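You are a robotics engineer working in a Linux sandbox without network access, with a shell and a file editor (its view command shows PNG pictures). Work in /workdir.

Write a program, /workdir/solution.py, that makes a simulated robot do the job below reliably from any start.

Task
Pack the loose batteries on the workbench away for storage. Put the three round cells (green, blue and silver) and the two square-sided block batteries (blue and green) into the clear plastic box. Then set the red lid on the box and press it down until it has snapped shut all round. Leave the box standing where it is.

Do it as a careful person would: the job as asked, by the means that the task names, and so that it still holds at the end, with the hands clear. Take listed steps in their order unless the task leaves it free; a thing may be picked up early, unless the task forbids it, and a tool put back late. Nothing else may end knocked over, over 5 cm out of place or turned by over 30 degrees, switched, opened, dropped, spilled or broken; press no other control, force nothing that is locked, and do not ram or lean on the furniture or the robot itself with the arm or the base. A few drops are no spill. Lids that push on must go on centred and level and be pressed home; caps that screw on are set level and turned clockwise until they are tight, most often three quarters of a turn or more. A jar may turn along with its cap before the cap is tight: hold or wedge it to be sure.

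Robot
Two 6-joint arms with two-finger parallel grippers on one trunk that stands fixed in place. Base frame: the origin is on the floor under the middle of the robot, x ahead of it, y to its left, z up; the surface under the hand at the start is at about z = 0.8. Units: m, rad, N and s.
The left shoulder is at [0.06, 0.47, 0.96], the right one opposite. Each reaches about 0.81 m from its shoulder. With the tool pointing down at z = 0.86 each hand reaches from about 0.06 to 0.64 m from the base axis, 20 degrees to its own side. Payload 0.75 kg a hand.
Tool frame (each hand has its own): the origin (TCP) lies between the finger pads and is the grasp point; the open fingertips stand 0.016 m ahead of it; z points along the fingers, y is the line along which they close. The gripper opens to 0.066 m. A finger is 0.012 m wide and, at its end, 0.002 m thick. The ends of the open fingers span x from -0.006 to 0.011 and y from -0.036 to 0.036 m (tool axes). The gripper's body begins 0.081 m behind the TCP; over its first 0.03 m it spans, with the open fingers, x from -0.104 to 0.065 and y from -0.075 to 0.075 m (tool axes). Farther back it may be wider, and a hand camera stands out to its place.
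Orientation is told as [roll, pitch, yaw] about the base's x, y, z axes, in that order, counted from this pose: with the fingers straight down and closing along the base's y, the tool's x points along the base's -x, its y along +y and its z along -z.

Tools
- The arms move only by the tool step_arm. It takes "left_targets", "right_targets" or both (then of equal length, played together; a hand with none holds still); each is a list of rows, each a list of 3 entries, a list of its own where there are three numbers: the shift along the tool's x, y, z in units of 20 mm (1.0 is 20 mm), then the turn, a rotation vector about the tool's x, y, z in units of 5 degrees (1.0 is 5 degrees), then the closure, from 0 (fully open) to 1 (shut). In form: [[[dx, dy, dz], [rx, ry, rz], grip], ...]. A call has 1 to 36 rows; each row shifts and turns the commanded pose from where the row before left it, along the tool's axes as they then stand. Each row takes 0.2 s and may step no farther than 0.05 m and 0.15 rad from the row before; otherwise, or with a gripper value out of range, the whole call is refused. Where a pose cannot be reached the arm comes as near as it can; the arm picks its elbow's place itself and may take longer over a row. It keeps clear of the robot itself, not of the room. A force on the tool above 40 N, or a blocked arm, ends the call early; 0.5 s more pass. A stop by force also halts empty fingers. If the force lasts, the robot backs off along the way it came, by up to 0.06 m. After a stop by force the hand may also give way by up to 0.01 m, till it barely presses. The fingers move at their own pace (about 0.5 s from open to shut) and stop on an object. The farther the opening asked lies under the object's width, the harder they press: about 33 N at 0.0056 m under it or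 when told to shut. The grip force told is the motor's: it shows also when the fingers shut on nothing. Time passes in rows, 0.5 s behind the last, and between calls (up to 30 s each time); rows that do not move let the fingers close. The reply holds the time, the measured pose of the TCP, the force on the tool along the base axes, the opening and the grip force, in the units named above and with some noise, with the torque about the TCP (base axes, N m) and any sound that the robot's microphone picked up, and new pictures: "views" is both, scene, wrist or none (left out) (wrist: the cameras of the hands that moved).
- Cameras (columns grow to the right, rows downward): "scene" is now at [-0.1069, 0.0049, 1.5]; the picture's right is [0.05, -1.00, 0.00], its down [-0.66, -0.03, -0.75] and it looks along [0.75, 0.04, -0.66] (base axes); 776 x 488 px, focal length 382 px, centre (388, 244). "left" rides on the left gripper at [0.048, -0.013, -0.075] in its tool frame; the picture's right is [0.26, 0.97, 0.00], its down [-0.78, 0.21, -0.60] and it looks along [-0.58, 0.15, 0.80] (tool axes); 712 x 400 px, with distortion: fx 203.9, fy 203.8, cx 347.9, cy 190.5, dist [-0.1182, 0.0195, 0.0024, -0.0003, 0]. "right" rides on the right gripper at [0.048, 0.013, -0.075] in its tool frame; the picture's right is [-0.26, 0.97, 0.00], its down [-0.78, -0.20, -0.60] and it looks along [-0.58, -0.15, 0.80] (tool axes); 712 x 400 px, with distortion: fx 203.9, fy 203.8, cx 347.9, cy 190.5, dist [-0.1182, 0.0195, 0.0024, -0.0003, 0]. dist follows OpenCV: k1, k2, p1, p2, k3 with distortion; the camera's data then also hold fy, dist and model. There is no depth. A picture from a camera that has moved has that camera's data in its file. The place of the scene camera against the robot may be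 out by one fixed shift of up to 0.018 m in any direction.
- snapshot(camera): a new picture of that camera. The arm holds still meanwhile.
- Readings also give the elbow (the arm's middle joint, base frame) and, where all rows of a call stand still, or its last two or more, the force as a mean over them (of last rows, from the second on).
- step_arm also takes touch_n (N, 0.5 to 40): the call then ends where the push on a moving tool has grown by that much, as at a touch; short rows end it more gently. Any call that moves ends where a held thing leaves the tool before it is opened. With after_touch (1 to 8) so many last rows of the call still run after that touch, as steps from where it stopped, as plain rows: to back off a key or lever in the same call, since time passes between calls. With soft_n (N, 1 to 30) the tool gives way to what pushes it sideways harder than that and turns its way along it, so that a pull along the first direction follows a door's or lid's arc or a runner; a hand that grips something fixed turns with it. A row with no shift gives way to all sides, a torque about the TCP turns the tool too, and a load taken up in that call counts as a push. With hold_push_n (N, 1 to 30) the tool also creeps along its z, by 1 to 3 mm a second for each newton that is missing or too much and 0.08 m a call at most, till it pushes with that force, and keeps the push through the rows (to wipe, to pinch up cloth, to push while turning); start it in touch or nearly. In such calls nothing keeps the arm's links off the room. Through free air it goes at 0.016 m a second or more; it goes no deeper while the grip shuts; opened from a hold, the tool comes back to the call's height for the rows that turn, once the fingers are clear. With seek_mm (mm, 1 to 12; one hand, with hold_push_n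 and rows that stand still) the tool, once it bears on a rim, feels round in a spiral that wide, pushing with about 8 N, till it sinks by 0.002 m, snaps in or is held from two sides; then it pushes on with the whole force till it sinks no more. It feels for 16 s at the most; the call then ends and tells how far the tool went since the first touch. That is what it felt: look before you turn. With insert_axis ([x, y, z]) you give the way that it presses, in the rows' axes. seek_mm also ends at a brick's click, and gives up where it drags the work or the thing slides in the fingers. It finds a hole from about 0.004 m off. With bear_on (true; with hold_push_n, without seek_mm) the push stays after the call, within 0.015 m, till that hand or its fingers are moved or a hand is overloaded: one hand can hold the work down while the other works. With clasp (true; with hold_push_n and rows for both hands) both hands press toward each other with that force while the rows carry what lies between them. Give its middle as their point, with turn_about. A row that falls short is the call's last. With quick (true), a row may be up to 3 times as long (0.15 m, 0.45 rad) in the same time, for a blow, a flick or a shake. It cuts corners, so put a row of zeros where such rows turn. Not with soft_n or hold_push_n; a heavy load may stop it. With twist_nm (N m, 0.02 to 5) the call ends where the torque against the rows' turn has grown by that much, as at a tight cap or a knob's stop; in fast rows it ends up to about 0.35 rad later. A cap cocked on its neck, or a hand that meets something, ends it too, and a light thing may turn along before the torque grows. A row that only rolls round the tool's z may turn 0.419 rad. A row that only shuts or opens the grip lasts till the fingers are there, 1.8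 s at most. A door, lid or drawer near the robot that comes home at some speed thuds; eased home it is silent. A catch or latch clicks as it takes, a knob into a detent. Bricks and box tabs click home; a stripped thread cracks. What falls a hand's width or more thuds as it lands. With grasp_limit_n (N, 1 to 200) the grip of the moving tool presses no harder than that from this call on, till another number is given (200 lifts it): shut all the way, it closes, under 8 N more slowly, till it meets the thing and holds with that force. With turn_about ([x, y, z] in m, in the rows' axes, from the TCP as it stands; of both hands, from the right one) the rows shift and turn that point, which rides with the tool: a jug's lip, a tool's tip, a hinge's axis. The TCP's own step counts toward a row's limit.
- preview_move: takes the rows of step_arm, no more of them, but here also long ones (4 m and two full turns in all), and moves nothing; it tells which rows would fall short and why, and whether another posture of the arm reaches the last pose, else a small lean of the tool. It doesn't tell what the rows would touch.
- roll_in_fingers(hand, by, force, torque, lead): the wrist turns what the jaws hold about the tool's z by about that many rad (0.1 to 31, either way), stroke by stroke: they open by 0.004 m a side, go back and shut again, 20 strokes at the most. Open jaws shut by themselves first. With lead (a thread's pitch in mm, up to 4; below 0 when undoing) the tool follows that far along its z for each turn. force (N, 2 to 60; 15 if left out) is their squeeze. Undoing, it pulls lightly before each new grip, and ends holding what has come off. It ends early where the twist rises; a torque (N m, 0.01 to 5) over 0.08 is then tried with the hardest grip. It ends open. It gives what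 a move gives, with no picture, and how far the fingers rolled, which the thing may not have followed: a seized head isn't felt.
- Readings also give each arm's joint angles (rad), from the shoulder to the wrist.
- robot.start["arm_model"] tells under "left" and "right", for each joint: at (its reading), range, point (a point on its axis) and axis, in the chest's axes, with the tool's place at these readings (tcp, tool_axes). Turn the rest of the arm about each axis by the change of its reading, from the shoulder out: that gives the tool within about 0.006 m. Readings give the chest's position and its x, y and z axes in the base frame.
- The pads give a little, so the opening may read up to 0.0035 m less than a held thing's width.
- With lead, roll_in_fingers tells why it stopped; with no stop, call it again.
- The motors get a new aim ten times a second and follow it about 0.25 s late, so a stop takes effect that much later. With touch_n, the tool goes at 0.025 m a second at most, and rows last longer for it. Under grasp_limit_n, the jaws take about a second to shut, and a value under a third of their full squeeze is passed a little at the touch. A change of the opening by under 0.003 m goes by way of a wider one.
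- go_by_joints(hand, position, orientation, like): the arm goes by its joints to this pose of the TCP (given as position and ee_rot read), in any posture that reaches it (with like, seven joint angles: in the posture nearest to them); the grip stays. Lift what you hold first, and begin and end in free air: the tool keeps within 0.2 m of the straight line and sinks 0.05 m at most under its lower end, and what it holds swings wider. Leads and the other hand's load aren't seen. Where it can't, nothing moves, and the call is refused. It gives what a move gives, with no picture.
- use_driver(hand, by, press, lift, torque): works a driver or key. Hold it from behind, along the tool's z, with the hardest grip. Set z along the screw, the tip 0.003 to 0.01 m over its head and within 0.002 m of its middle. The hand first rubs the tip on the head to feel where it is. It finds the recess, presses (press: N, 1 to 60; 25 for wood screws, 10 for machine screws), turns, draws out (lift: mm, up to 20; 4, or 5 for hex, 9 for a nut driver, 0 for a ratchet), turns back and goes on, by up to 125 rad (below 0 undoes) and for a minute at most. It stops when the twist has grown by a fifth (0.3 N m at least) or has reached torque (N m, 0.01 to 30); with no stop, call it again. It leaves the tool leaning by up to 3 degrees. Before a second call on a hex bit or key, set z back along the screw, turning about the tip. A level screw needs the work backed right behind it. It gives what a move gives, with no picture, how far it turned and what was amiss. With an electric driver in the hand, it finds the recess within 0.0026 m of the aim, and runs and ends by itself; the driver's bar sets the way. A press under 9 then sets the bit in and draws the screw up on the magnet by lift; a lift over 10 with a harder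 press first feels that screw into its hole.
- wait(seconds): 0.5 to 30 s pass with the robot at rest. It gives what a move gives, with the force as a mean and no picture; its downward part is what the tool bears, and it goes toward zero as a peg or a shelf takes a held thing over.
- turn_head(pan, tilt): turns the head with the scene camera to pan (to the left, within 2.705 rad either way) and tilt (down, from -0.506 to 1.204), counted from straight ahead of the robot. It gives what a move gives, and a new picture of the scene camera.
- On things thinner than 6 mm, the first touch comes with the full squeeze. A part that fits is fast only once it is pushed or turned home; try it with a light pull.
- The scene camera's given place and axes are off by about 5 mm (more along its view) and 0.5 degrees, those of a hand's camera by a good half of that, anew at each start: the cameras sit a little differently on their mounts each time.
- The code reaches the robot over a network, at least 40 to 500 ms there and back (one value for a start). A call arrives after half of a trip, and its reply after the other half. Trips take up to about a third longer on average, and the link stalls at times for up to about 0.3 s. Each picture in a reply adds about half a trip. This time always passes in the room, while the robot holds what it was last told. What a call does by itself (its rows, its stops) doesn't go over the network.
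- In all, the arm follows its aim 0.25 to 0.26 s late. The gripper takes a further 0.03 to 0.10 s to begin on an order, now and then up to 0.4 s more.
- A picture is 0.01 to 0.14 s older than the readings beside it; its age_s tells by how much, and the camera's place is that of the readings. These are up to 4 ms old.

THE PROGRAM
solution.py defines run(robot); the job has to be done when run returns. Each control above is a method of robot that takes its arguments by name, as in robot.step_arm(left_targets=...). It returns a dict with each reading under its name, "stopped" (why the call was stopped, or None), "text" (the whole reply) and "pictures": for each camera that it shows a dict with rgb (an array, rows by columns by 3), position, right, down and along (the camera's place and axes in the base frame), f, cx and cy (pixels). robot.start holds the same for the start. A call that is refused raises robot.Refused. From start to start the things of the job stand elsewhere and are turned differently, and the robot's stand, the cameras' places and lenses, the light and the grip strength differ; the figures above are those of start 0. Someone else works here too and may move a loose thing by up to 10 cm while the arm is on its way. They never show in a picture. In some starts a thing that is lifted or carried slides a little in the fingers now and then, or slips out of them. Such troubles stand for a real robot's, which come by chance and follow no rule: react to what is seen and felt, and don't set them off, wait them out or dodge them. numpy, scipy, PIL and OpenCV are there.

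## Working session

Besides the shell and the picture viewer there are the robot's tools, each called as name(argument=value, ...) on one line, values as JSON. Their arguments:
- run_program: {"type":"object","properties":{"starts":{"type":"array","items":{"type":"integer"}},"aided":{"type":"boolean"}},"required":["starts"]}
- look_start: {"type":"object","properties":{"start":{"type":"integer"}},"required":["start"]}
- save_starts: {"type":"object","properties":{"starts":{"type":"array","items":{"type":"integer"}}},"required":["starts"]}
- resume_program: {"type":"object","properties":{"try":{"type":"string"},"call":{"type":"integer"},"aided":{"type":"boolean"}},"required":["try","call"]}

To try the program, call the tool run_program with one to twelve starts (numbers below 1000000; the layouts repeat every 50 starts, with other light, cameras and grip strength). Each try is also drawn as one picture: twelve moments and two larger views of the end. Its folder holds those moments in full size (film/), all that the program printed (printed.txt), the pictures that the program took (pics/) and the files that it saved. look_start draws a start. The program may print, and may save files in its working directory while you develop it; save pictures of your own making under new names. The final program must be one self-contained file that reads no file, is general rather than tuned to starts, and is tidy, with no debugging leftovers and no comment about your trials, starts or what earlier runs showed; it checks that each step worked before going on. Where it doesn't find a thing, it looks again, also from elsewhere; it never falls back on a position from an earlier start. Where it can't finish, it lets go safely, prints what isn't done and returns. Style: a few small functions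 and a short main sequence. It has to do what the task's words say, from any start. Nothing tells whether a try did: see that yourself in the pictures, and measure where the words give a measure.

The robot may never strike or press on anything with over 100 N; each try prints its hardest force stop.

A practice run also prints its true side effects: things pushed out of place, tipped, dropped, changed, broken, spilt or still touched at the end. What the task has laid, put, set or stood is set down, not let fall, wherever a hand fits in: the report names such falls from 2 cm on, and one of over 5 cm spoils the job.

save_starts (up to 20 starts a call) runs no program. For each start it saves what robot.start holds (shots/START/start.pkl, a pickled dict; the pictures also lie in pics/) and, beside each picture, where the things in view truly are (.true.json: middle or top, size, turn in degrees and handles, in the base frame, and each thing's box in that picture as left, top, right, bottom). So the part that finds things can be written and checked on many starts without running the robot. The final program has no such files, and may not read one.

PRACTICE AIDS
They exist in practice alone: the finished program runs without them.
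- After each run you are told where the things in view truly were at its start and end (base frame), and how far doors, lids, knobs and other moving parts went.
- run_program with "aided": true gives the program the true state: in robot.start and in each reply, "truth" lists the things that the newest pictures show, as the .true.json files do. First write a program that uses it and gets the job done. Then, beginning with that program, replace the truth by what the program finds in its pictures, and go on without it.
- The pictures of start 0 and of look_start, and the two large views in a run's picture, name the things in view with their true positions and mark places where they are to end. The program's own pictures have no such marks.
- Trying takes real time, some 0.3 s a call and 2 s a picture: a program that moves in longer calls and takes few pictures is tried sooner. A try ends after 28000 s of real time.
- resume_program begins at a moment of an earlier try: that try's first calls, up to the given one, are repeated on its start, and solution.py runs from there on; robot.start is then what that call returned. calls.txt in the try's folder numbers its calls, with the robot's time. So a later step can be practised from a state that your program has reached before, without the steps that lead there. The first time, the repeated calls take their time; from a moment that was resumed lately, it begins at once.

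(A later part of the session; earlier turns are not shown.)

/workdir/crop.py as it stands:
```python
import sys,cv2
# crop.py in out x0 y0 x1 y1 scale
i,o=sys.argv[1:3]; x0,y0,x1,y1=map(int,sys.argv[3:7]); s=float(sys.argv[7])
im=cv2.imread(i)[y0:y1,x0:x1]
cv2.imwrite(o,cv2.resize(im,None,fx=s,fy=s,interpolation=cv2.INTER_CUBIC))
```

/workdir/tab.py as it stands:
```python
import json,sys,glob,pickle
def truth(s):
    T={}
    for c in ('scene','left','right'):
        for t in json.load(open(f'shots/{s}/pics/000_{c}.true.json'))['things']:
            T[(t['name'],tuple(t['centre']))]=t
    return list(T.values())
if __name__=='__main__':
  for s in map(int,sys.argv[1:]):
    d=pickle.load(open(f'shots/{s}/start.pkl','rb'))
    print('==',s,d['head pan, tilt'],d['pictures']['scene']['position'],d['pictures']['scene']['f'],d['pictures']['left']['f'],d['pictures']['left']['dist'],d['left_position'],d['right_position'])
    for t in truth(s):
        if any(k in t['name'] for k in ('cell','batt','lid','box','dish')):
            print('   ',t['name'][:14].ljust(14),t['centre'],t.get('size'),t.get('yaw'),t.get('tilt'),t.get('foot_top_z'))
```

```bash
cd /workdir && head -17 runs/004_start0/printed.txt | cut -c1-250; cat > mont.py <<'E'
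import sys,cv2,numpy as np
# mont.py out cols scale files...
o=sys.argv[1];c=int(sys.argv[2]);s=float(sys.argv[3]);ims=[]
for f in sys.argv[4:]:
    im=cv2.imread(f);im=cv2.resize(im,None,fx=s,fy=s,interpolation=cv2.INTER_AREA if s<1 else cv2.INTER_CUBIC)
    cv2.putText(im,f.split('/')[-1][:-4],(4,14),0,0.5,(0,255,255),1);ims.append(im)
H=max(i.shape[0] for i in ims);W=max(i.shape[1] for i in ims);n=-(-len(ims)//c)
M=np.zeros((H*n,W*c,3),np.uint8)
for k,i in enumerate(ims): M[k//c*H:k//c*H+i.shape[0],k%c*W:k%c*W+i.shape[1]]=i
cv2.imwrite(o,M)
E
ls runs/004_start0/pics/*.png | tr '\n' ' '; python3 mont.py v/a.png 2 1 $(ls runs/004_start0/pics/*right.png | sed -n '2,9p'); python3 mont.py v/b.png 2 1 $(ls runs/004_start0/pics/*right.png | sed -n '11,16p') $(ls runs/004_start0/pics/*left.png | sed -n '3,4p')
```

```text
 l 2.4 p [0.2995 0.417  1.0489] e [-0.5 -3.  -1.1] [-0.4  0.9 -0.1] F [11.5, -2.0, 5.0] q [ 0.21 -0.36  1.98  0.01  1.54  0.21] w 0.066 0.1  
 r 4.5 p [ 0.3042 -0.4516  1.0462] e [ 4.2 -1.6 -3.8] [0.4 0.4 0.2] F [12.3, 1.3, 2.4] q [ 0.07 -0.37  1.99  0.01  1.53  0.06] w 0.066 0.0  
 r 7.8 p [ 0.4064 -0.2452  0.9811] e [-3.6 -5.2  1.1] [ 0.4  0.2 -0. ] F [-11.5, -8.1, -1.6] q [0.57 0.2  1.57 0.01 1.37 0.57] w 0.066 0.1  
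 r 9.0 p [ 0.4004 -0.2405  0.9058] e [ 0.4 -0.5  5.8] [ 0.7 -0.4  0. ] F [0.8, 0.7, 6.2] q [0.59 0.27 1.74 0.01 1.12 0.59] w 0.066 0.1  
 r 12.0 p [ 0.4078 -0.2969  0.8909] e [-2.2  3.1 -9.1] [-0.2  1.2 -0.4] F [13.5, 8.5, -2.5] q [ 0.46  0.25  1.83  0.    1.08 -1.11] w 0.066 0.0  
 r 13.0 p [ 0.4081 -0.3566  0.8557] e [-1.9  3.4 -4.3] [0.1 0.8 0.1] F [8.8, 3.7, -1.2] q [ 0.31  0.24  1.98  0.01  0.93 -1.26] w 0.066 0.1  
 r 13.8 p [ 0.4115 -0.3454  0.8336] e [ 1.5 -0.4  3.6] [ 0.5 -0.4 -0.1] F [2.1, 1.0, 5.9] q [ 0.34  0.3   1.99  0.01  0.85 -1.24] w 0.066 0.1  
 r 15.1 p [ 0.4064 -0.3488  0.9096] e [ -3.6   1.2 -10.4] [-0.1  1.6 -0.1] F [0.3, 1.3, -8.8] q [ 0.33  0.16  1.89  0.01  1.12 -1.24] w 0.066 0.1  
 r 18.1 p [ 0.3009 -0.2396  0.9139] e [ 0.9  0.4 -6.1] [-0.4  0.7  0.4] F [10.3, 8.8, 0.0] q [0.76 0.04 2.02 0.   1.09 0.75] w 0.066 0.1  
 r 19.3 p [ 0.3101 -0.2374  0.8381] e [0.1 2.6 8.1] [ 0.7 -0.6  0.4] F [1.3, 2.7, 5.8] q [0.75 0.2  2.12 0.   0.81 0.74] w 0.066 0.1  
 r 20.7 p [ 0.2997 -0.2407  0.9428] e [-0.3 -0.7 -7.2] [-0.5  0.9  0.3] F [0.9, -0.2, -8.5] q [ 0.76 -0.    1.98  0.    1.19  0.75] w 0.066 0.1  
 r 23.8 p [ 0.4084 -0.198   0.9527] e [-1.6  2.   2.7] [ 0.6 -0.2  0.7] F [-11.8, -8.7, -3.0] q [0.66 0.32 1.5  0.01 1.31 2.22] w 0.066 0.0  
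 r 24.8 p [ 0.422  -0.143   0.9042] e [ 2.  -3.   4.2] [0.3 0.2 0.2] F [-12.5, -9.8, 0.1] q [0.73 0.52 1.35 0.01 1.28 2.3 ] w 0.066 0.2  
 r 25.8 p [ 0.4333 -0.1324  0.8491] e [3.3 2.6 9.1] [ 0.6 -0.3  0.2] F [-0.9, -1.7, 4.6] q [0.73 0.63 1.34 0.01 1.16 2.3 ] w 0.066 0.1  
 r 27.1 p [ 0.4311 -0.1339  0.9332] e [  1.1   1.1 -16.8] [-0.8  1.4  0.3] F [1.3, 1.5, -7.6] q [0.73 0.56 1.17 0.01 1.44 2.3 ] w 0.066 0.1  
 r 30.1 p [ 0.3614 -0.0215  0.9527] e [ 1.4 -1.5  2.7] [-0.1 -0.1 -0.4] F [-12.8, -21.0, -5.4] q [ 0.98  0.71  0.85 -0.    1.58  0.99] w 0.066 0.1  
 r 31.1 p [ 0.3695 -0.0185  0.9094] e [-0.5  1.5  9.4] [ 0.4 -0.3  0.1] F [1.9, 4.4, 4.6] q [0.97 0.75 0.93 0.   1.46 0.97] w 0.066 0.0  
runs/004_start0/pics/000_left.png runs/004_start0/pics/000_right.png runs/004_start0/pics/000_scene.png runs/004_start0/pics/003_scene.png runs/004_start0/pics/004_scene.png runs/004_start0/pics/006_right.png runs/004_start0/pics/008_right.png runs/004_start0/pics/011_right.png runs/004_start0/pics/013_right.png runs/004_start0/pics/015_right.png runs/004_start0/pics/017_right.png runs/004_start0/pics/020_right.png runs/004_start0/pics/022_right.png runs/004_start0/pics/024_right.png runs/004_start0/pics/027_right.png runs/004_start0/pics/029_right.png runs/004_start0/pics/031_right.png runs/004_start0/pics/033_right.png runs/004_start0/pics/036_right.png runs/004_start0/pics/038_right.png runs/004_start0/pics/039_scene.png runs/004_start0/pics/042_left.png runs/004_start0/pics/046_left.png runs/004_start0/pics/048_left.png runs/004_start0/pics/051_left.png runs/004_start0/pics/053_scene.png runs/004_start0/pics/055_scene.png 
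```

View /workdir/v/a.png

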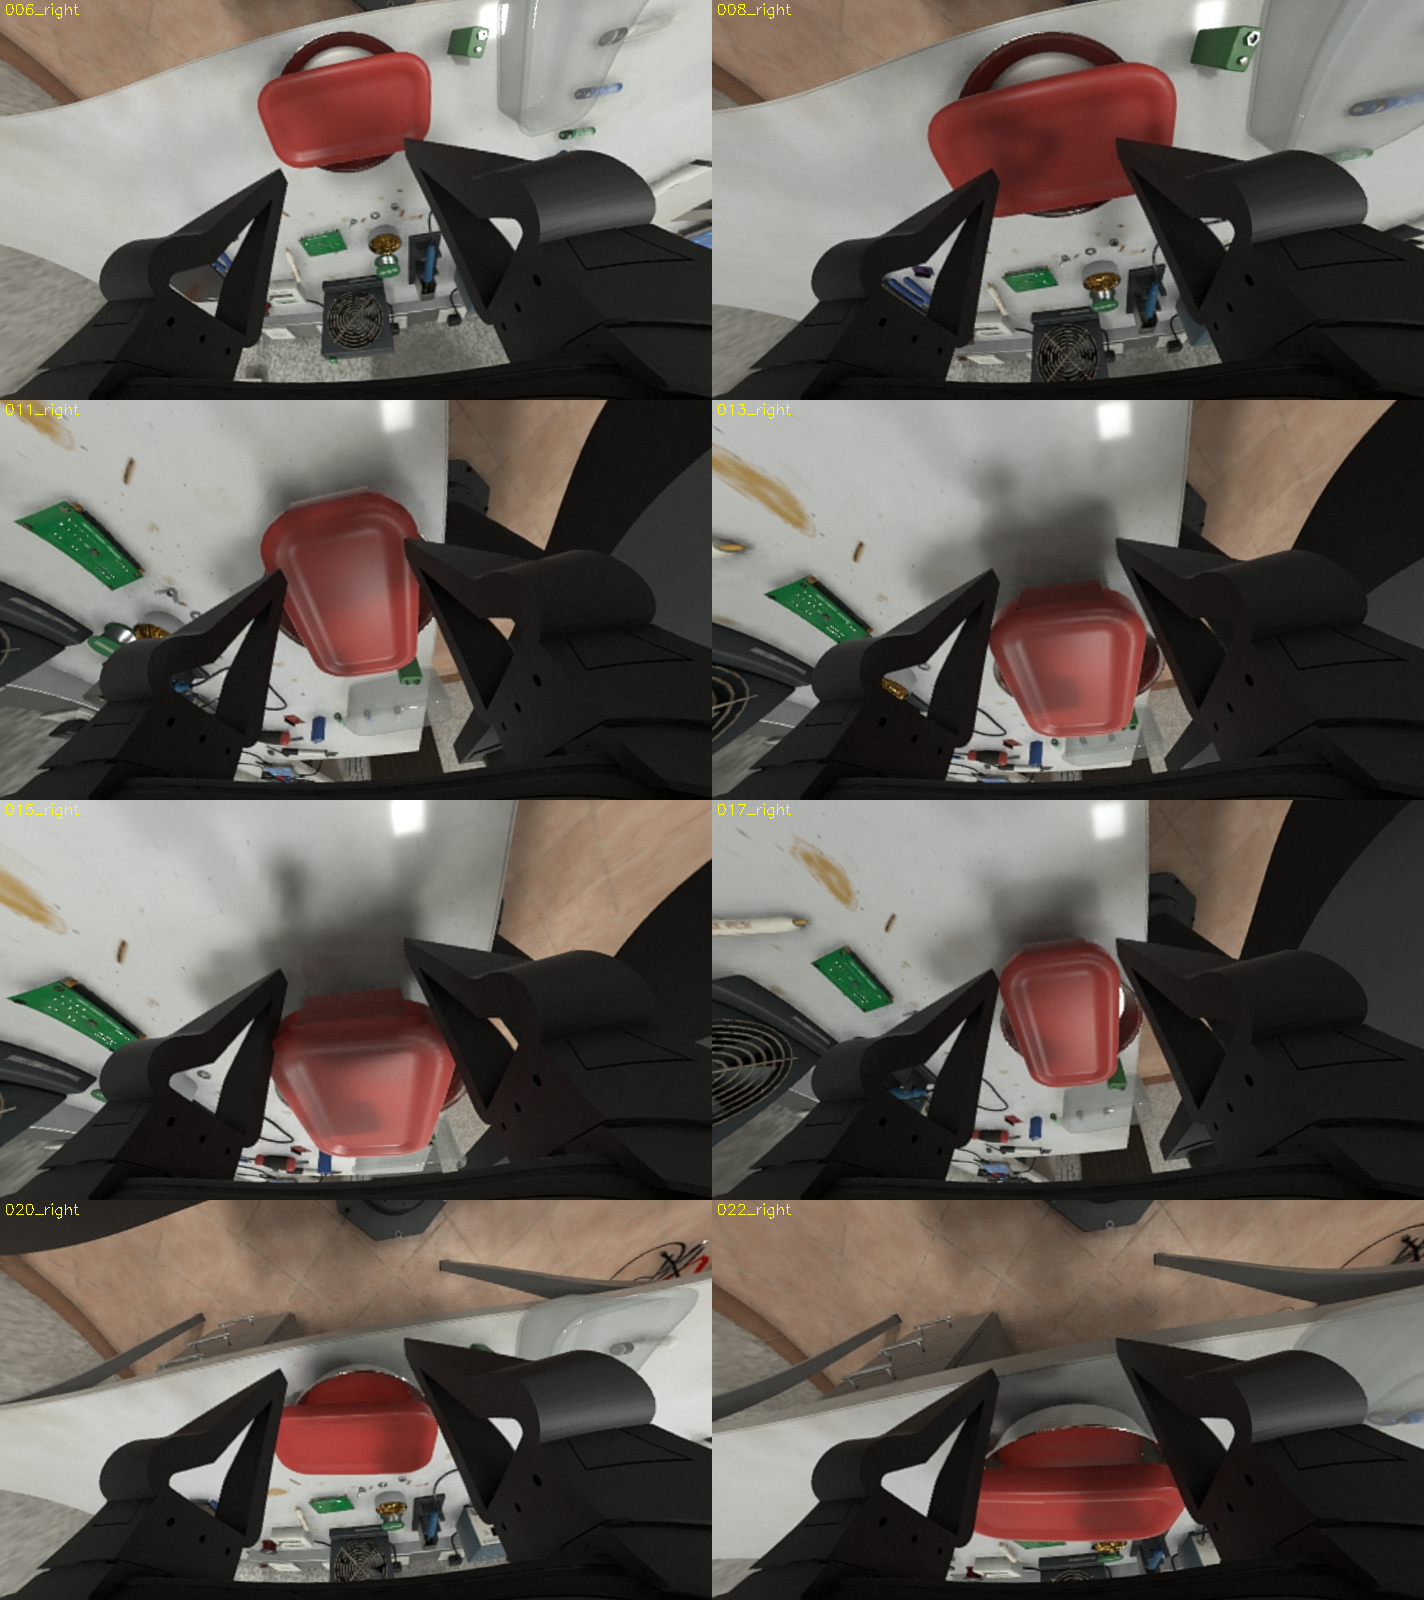

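View /workdir/v/b.png

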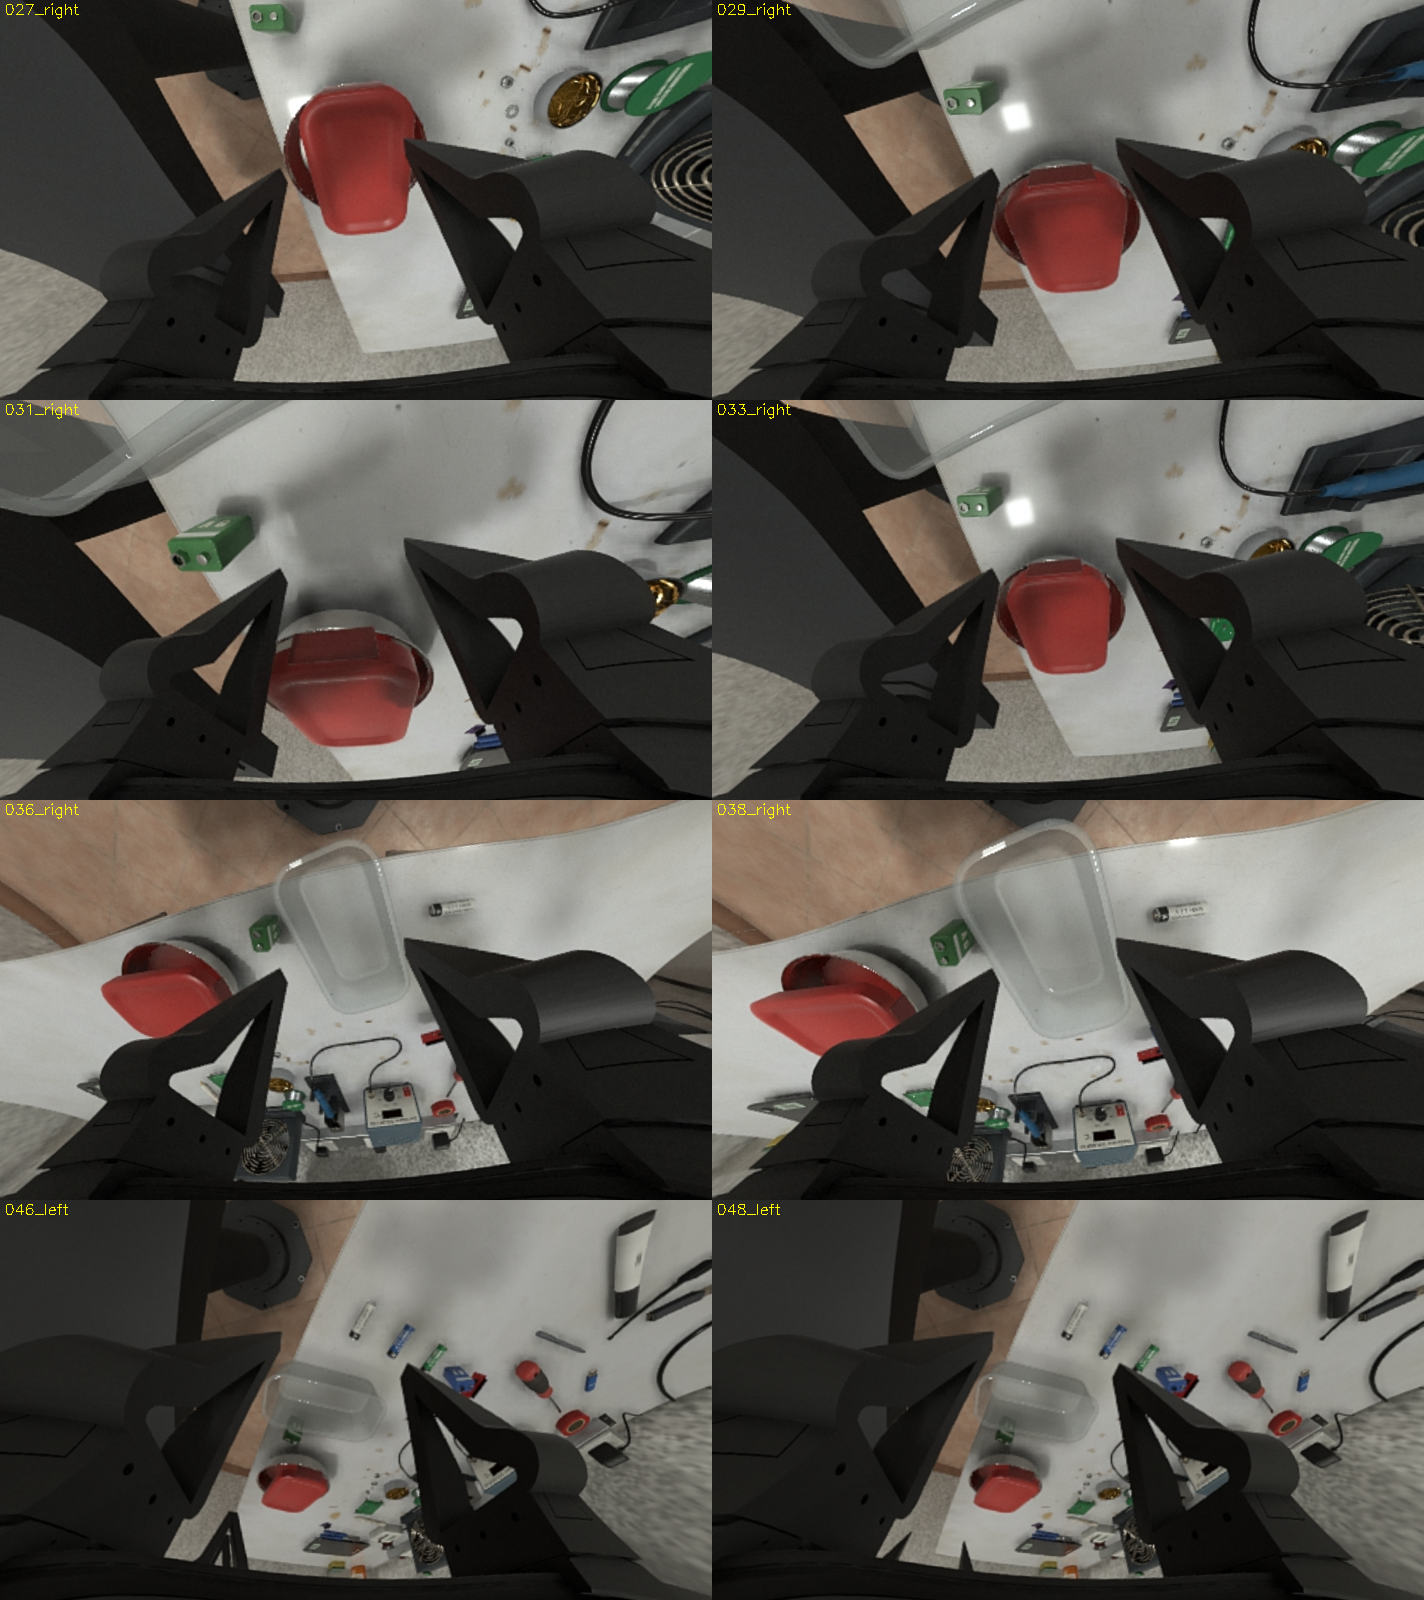

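```bash
cd /workdir && P=runs/004_start0/pics; python3 crop.py $P/015_right.png v/1.png 250 160 490 370 3; python3 crop.py $P/031_right.png v/2.png 230 170 470 380 3; python3 crop.py $P/022_right.png v/3.png 240 170 480 380 3; python3 crop.py $P/038_right.png v/4.png 220 10 460 250 2.8; python3 mont.py v/a.png 2 1 v/[1-4].png; python3 mont.py v/b.png 2 1 $P/004_scene.png $P/039_scene.png $P/053_scene.png $P/055_scene.png
```

```text
(no output)
```

View /workdir/v/a.png

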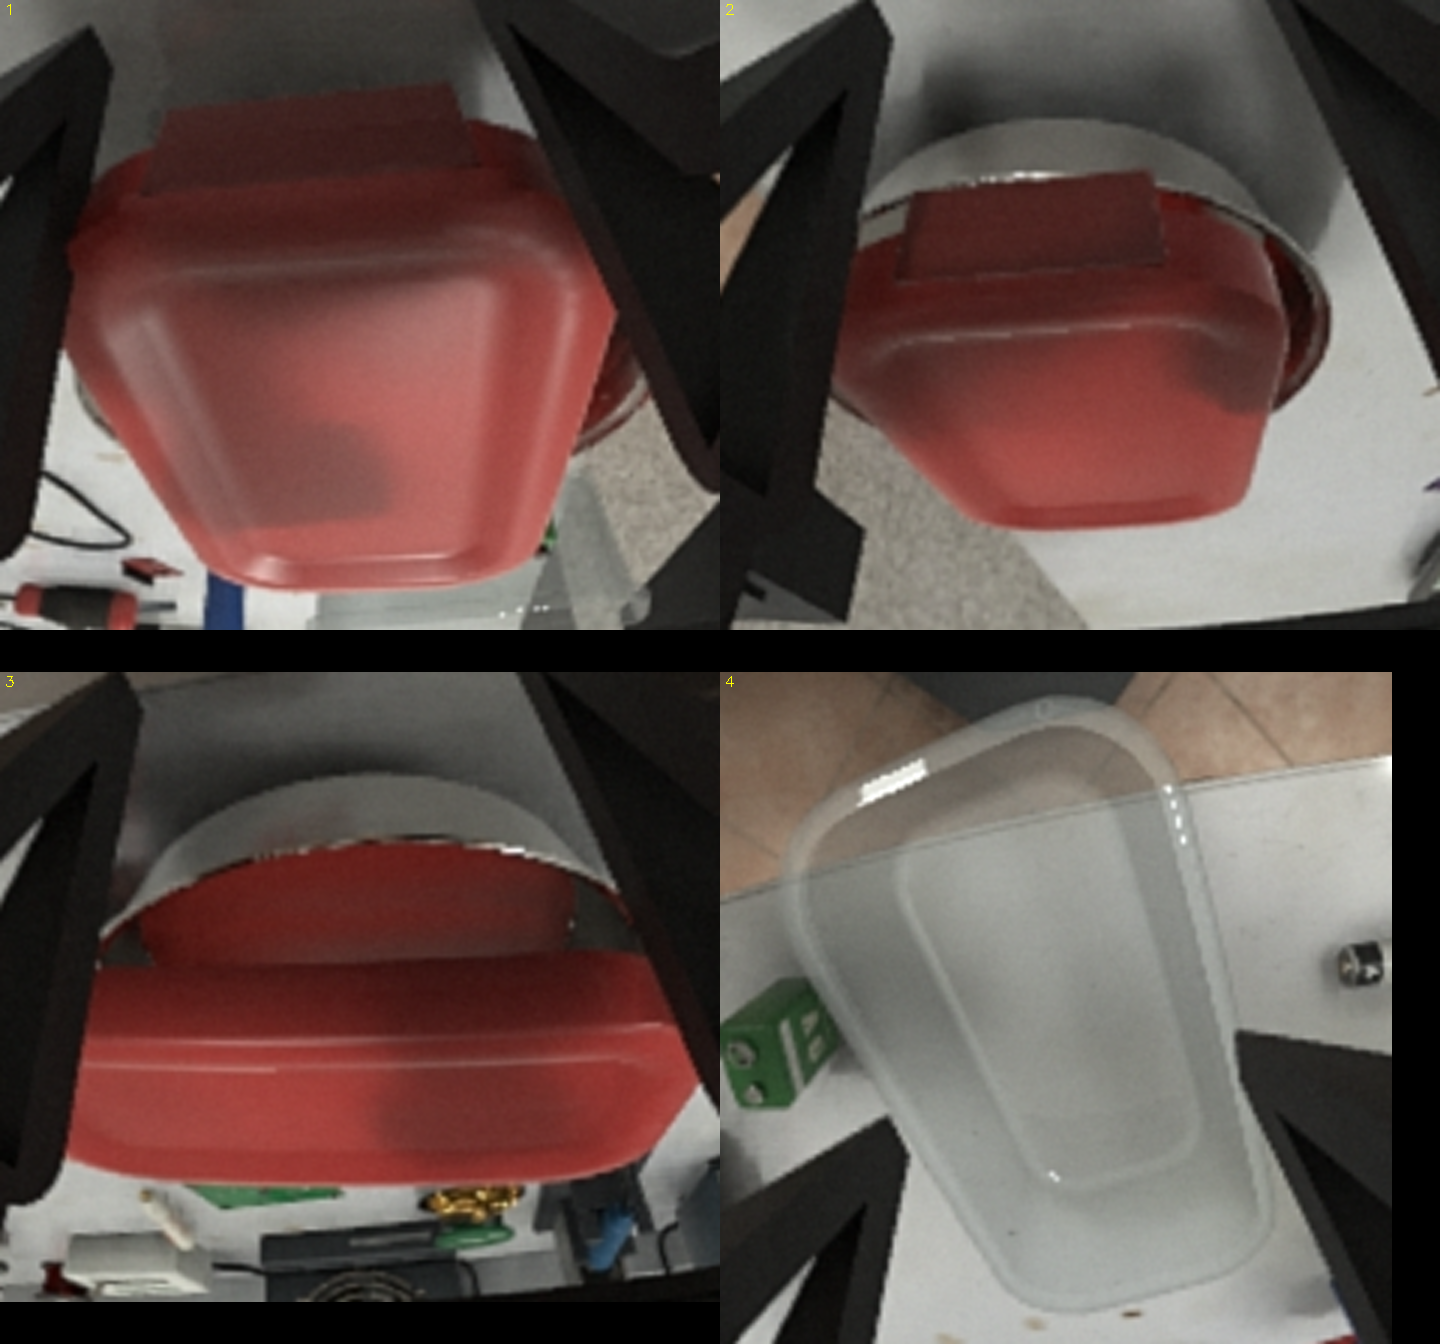

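View /workdir/v/b.png

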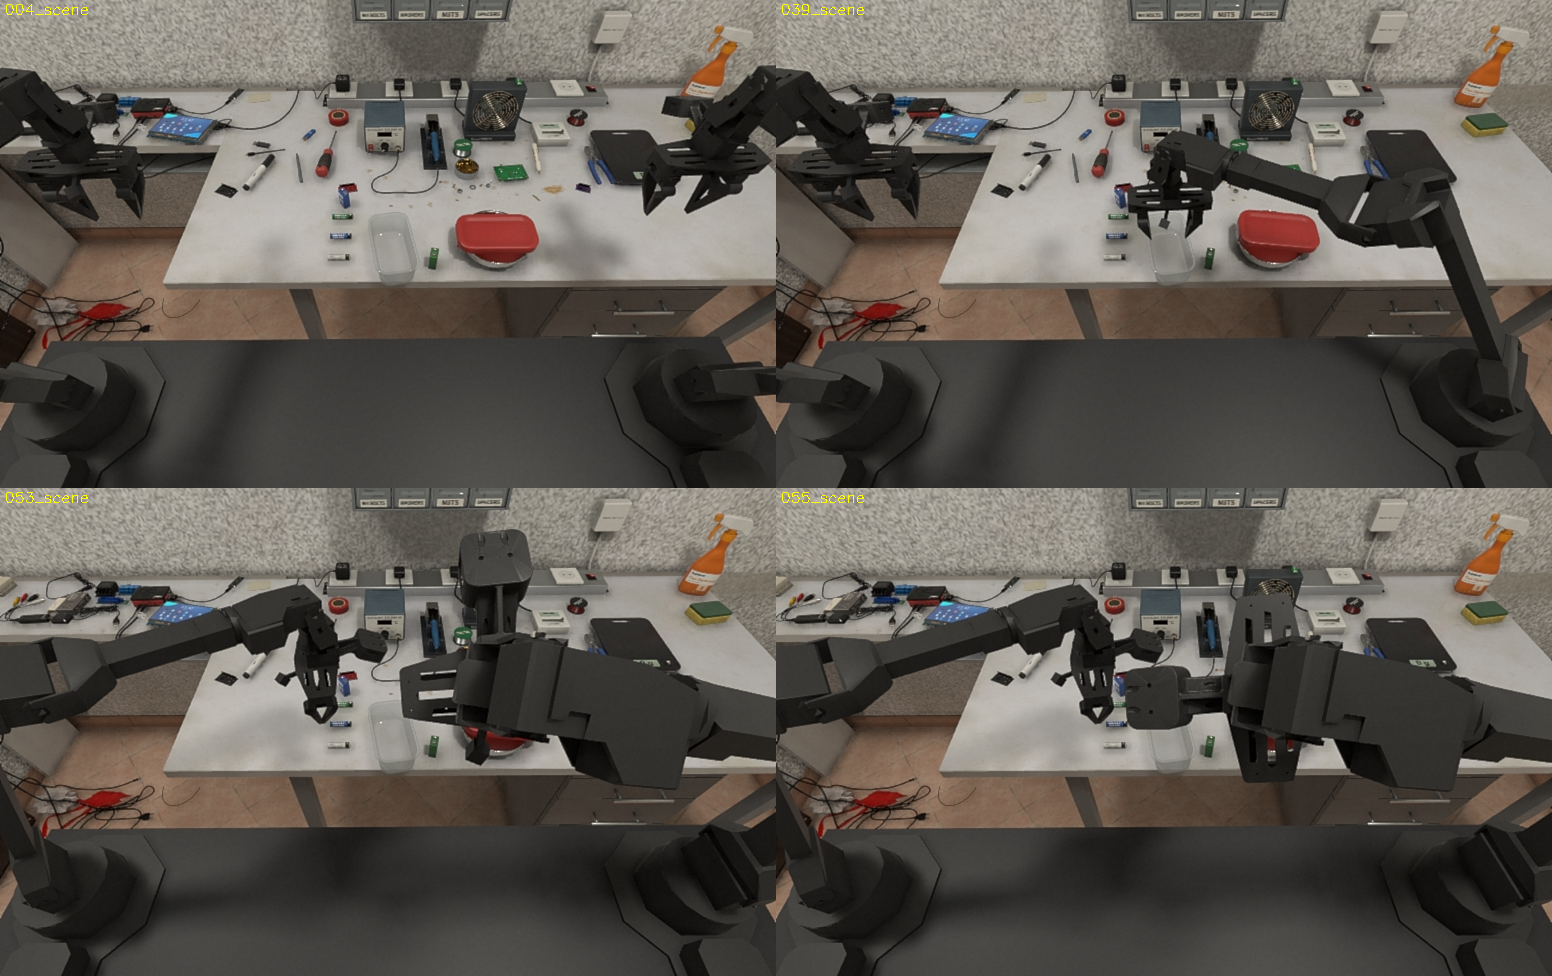

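```bash
cd /workdir && python3 -c "
import pickle
L=pickle.load(open('runs/004_start0/log.pkl','rb'))
for l in L:
    print(l['cam'],l['r']['time'],[ (t['centre'],t['yaw'],t['tilt'],t['foot_top_z']) for t in l['truth'] if t['name']=='lid'])
print({t['name'] for l in L for t in l['truth']})
"; P=runs/004_start0/pics; python3 crop.py $P/053_scene.png v/1.png 240 90 400 250 4.5;python3 crop.py $P/039_scene.png v/2.png 320 120 480 280 4.5; python3 crop.py $P/004_scene.png v/3.png 10 80 170 240 4.5; python3 crop.py $P/004_scene.png v/4.png 616 70 776 230 4.5;python3 mont.py v/a.png 2 1 v/[1-4].png; python3 crop.py $P/004_scene.png v/b.png 200 90 620 300 3.6
```

```text
scene 5.7 [([0.41, -0.24, 0.85], -90.0, 0, [0.842, 0.859])]
right 7.8 [([0.41, -0.24, 0.85], -90.0, 0, [0.842, 0.859])]
right 9.0 [([0.41, -0.24, 0.85], -90.0, 0, [0.842, 0.859])]
right 12.0 [([0.41, -0.24, 0.85], -90.0, 0, [0.842, 0.859])]
right 13.0 [([0.414, -0.252, 0.854], -93.0, 5, [0.839, 0.869])]
right 13.8 [([0.414, -0.252, 0.854], -93.0, 5, [0.839, 0.869])]
right 15.1 [([0.414, -0.252, 0.854], -93.0, 5, [0.839, 0.869])]
right 18.1 [([0.414, -0.252, 0.854], -93.0, 5, [0.839, 0.869])]
right 19.3 [([0.414, -0.252, 0.854], -93.0, 5, [0.839, 0.869])]
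right 20.7 [([0.414, -0.252, 0.854], -93.0, 5, [0.839, 0.869])]
right 23.8 [([0.414, -0.252, 0.854], -93.0, 5, [0.839, 0.869])]
right 24.8 [([0.414, -0.252, 0.854], -93.0, 5, [0.839, 0.869])]
right 25.8 [([0.414, -0.252, 0.854], -93.0, 5, [0.839, 0.869])]
right 27.1 [([0.414, -0.252, 0.854], -93.0, 5, [0.839, 0.869])]
right 30.1 [([0.414, -0.252, 0.854], -93.0, 5, [0.839, 0.869])]
right 31.1 [([0.414, -0.252, 0.854], -93.0, 5, [0.839, 0.869])]
scene 31.1 [([0.414, -0.252, 0.854], -93.0, 5, [0.839, 0.869])]
left 36.0 [([0.414, -0.252, 0.854], -93.0, 5, [0.839, 0.869])]
left 38.1 [([0.414, -0.252, 0.854], -93.0, 5, [0.839, 0.869])]
left 41.2 [([0.414, -0.252, 0.854], -93.0, 5, [0.839, 0.869])]
left 42.4 [([0.414, -0.252, 0.854], -93.0, 5, [0.839, 0.869])]
scene 45.8 [([0.414, -0.252, 0.854], -93.0, 5, [0.839, 0.869])]
scene 48.9 [([0.414, -0.252, 0.854], -93.0, 5, [0.839, 0.869])]
{'clear spares box', 'black spare board', 'heat dial', 'circuit board with a cold joint', 'pliers', 'flux pen', 'soldering iron', 'silver rechargeable cell', 'steel parts dish', 'wing nut', 'blue rechargeable cell', 'touch stylus', 'purple spare board', 'solder reel', 'brass wool tip cleaner', 'cross screwdriver', 'soldering station switch', 'block battery', 'marker pen', 'soldering iron cord', 'large nut', 'green rechargeable cell', 'lid', 'iron stand', 'large washer', 'red spare board'}
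```

View /workdir/v/a.png

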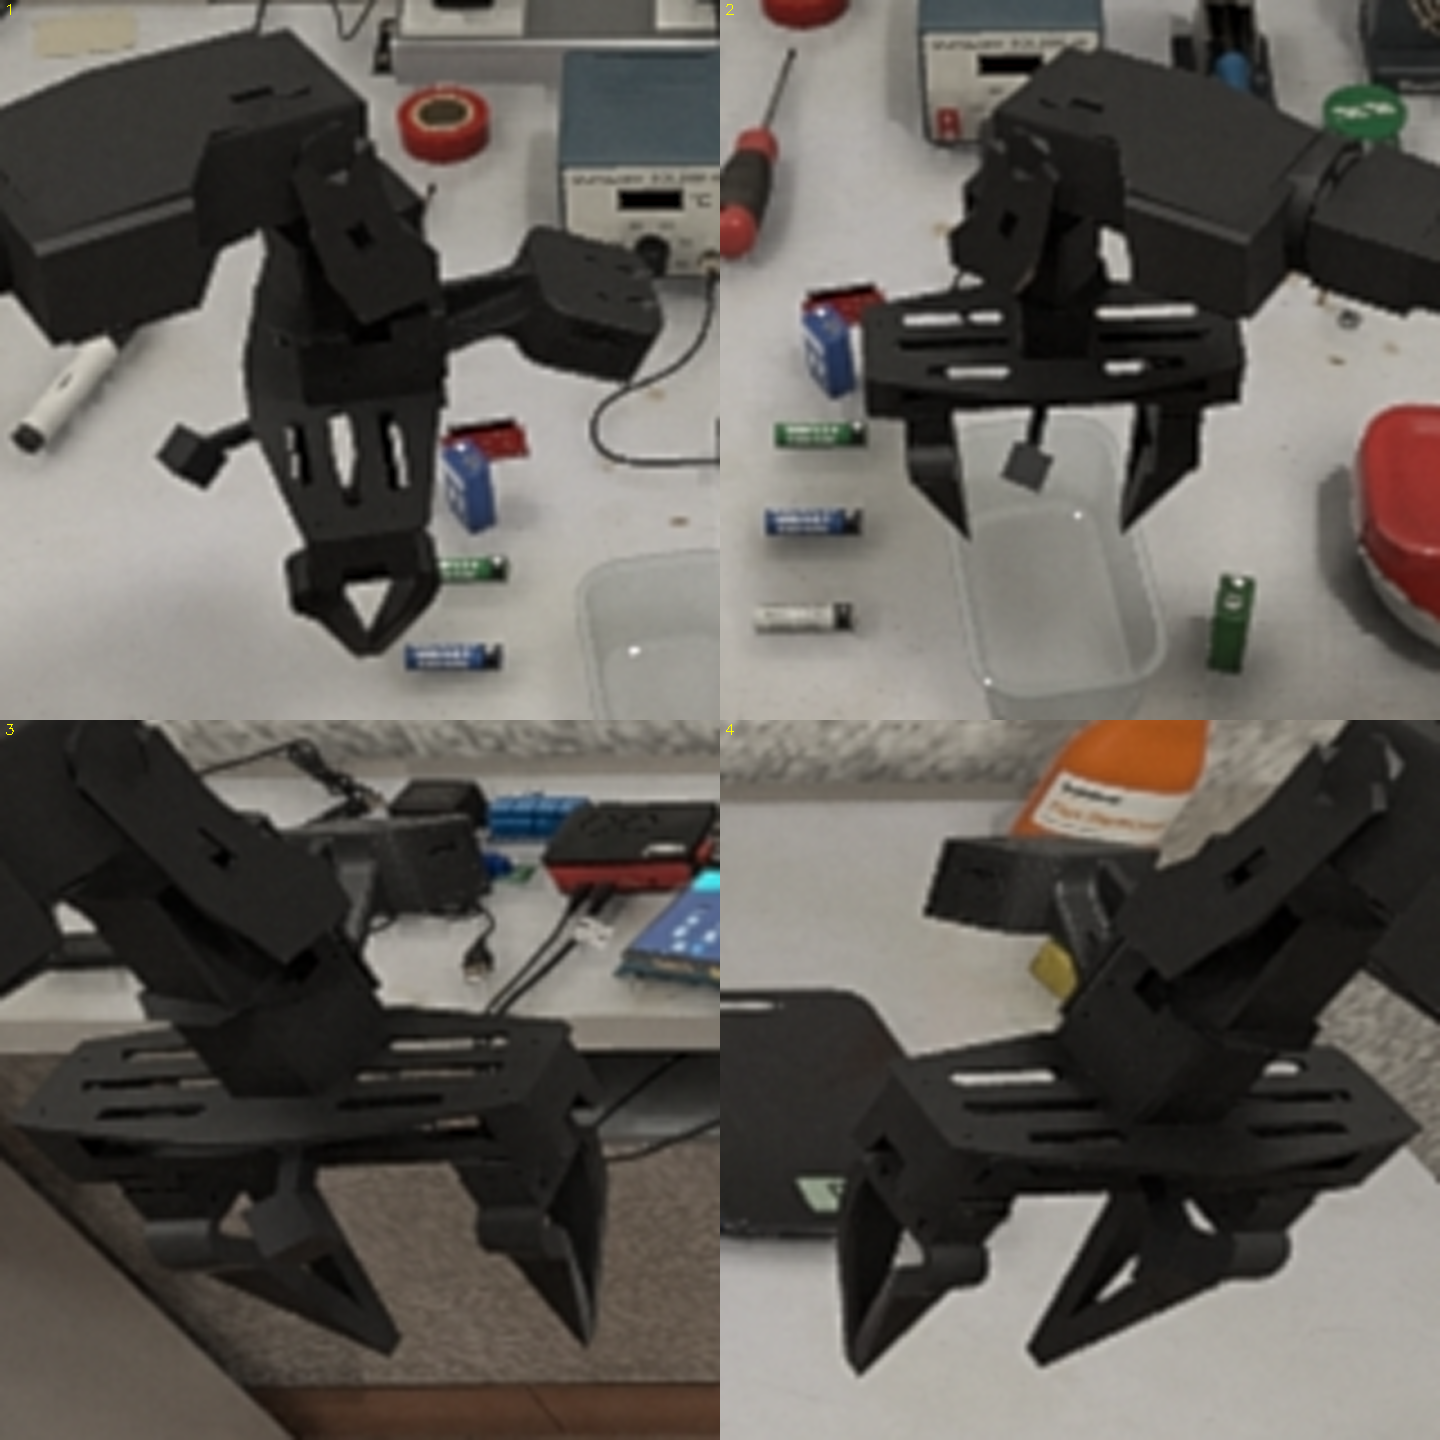

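View /workdir/v/b.png

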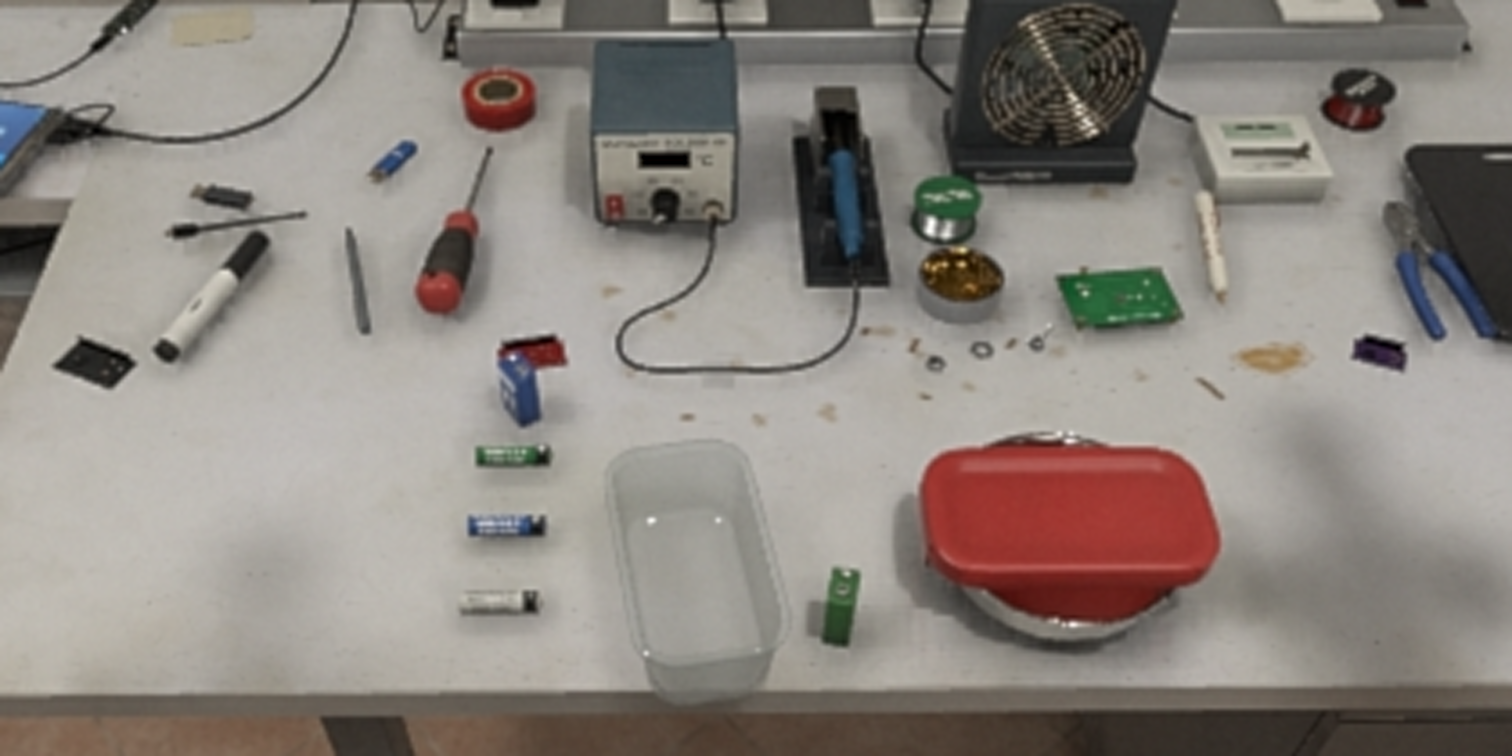

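```bash
cd /workdir && cat > cam.py <<'E'
import numpy as np,cv2
class Cam:
    def __init__(s,pic):
        s.rgb=pic['rgb'];s.p=np.array(pic['position'],float)
        u,_,v=np.linalg.svd(np.c_[pic['right'],pic['down'],pic['along']]);s.R=u@v
        s.K=np.array([[pic['f'],0,pic['cx']],[0,pic.get('fy',pic['f']),pic['cy']],[0,0,1.]]);s.d=np.array(pic.get('dist',np.zeros(5)),float)
    def pix(s,X):
        x=X[...,0]/X[...,2];y=X[...,1]/X[...,2];r=x*x+y*y;k1,k2,p1,p2,k3=s.d
        g=1+k1*r+k2*r*r+k3*r**3
        return np.stack([(x*g+2*p1*x*y+p2*(r+2*x*x))*s.K[0,0]+s.K[0,2],(y*g+p1*(r+2*y*y)+2*p2*x*y)*s.K[1,1]+s.K[1,2]],-1)
    def proj(s,P): return s.pix((np.asarray(P,float)-s.p)@s.R)
    def ray(s,uv):
        n=cv2.undistortPointsIter(np.asarray(uv,float).reshape(-1,1,2),s.K,s.d,None,None,(3,50,1e-9)).reshape(-1,2)
        return np.c_[n,np.ones(len(n))]
E
python3 -c "
from cam import *
import pickle
from tab import truth
ims=[]
for s in range(20):
    d=pickle.load(open(f'shots/{s}/start.pkl','rb'));c=Cam(d['pictures']['scene'])
    b=[t for t in truth(s) if t['name']=='lid'][0]['centre']
    u,v=c.proj(np.array(b)+[0.02,0.15,-0.03]).astype(int)
    im=c.rgb[v-60:v+60,u-130:u+130,::-1];im=cv2.resize(im,None,fx=2,fy=2,interpolation=cv2.INTER_CUBIC);cv2.putText(im,str(s),(4,230),0,0.7,(0,255,255),2);ims.append(im)
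ims.append(ims[0]*0)
cv2.imwrite('v/a.png',np.vstack([np.hstack(ims[i:i+3]) for i in range(0,21,3)]))
"
```

```text
(no output)
```

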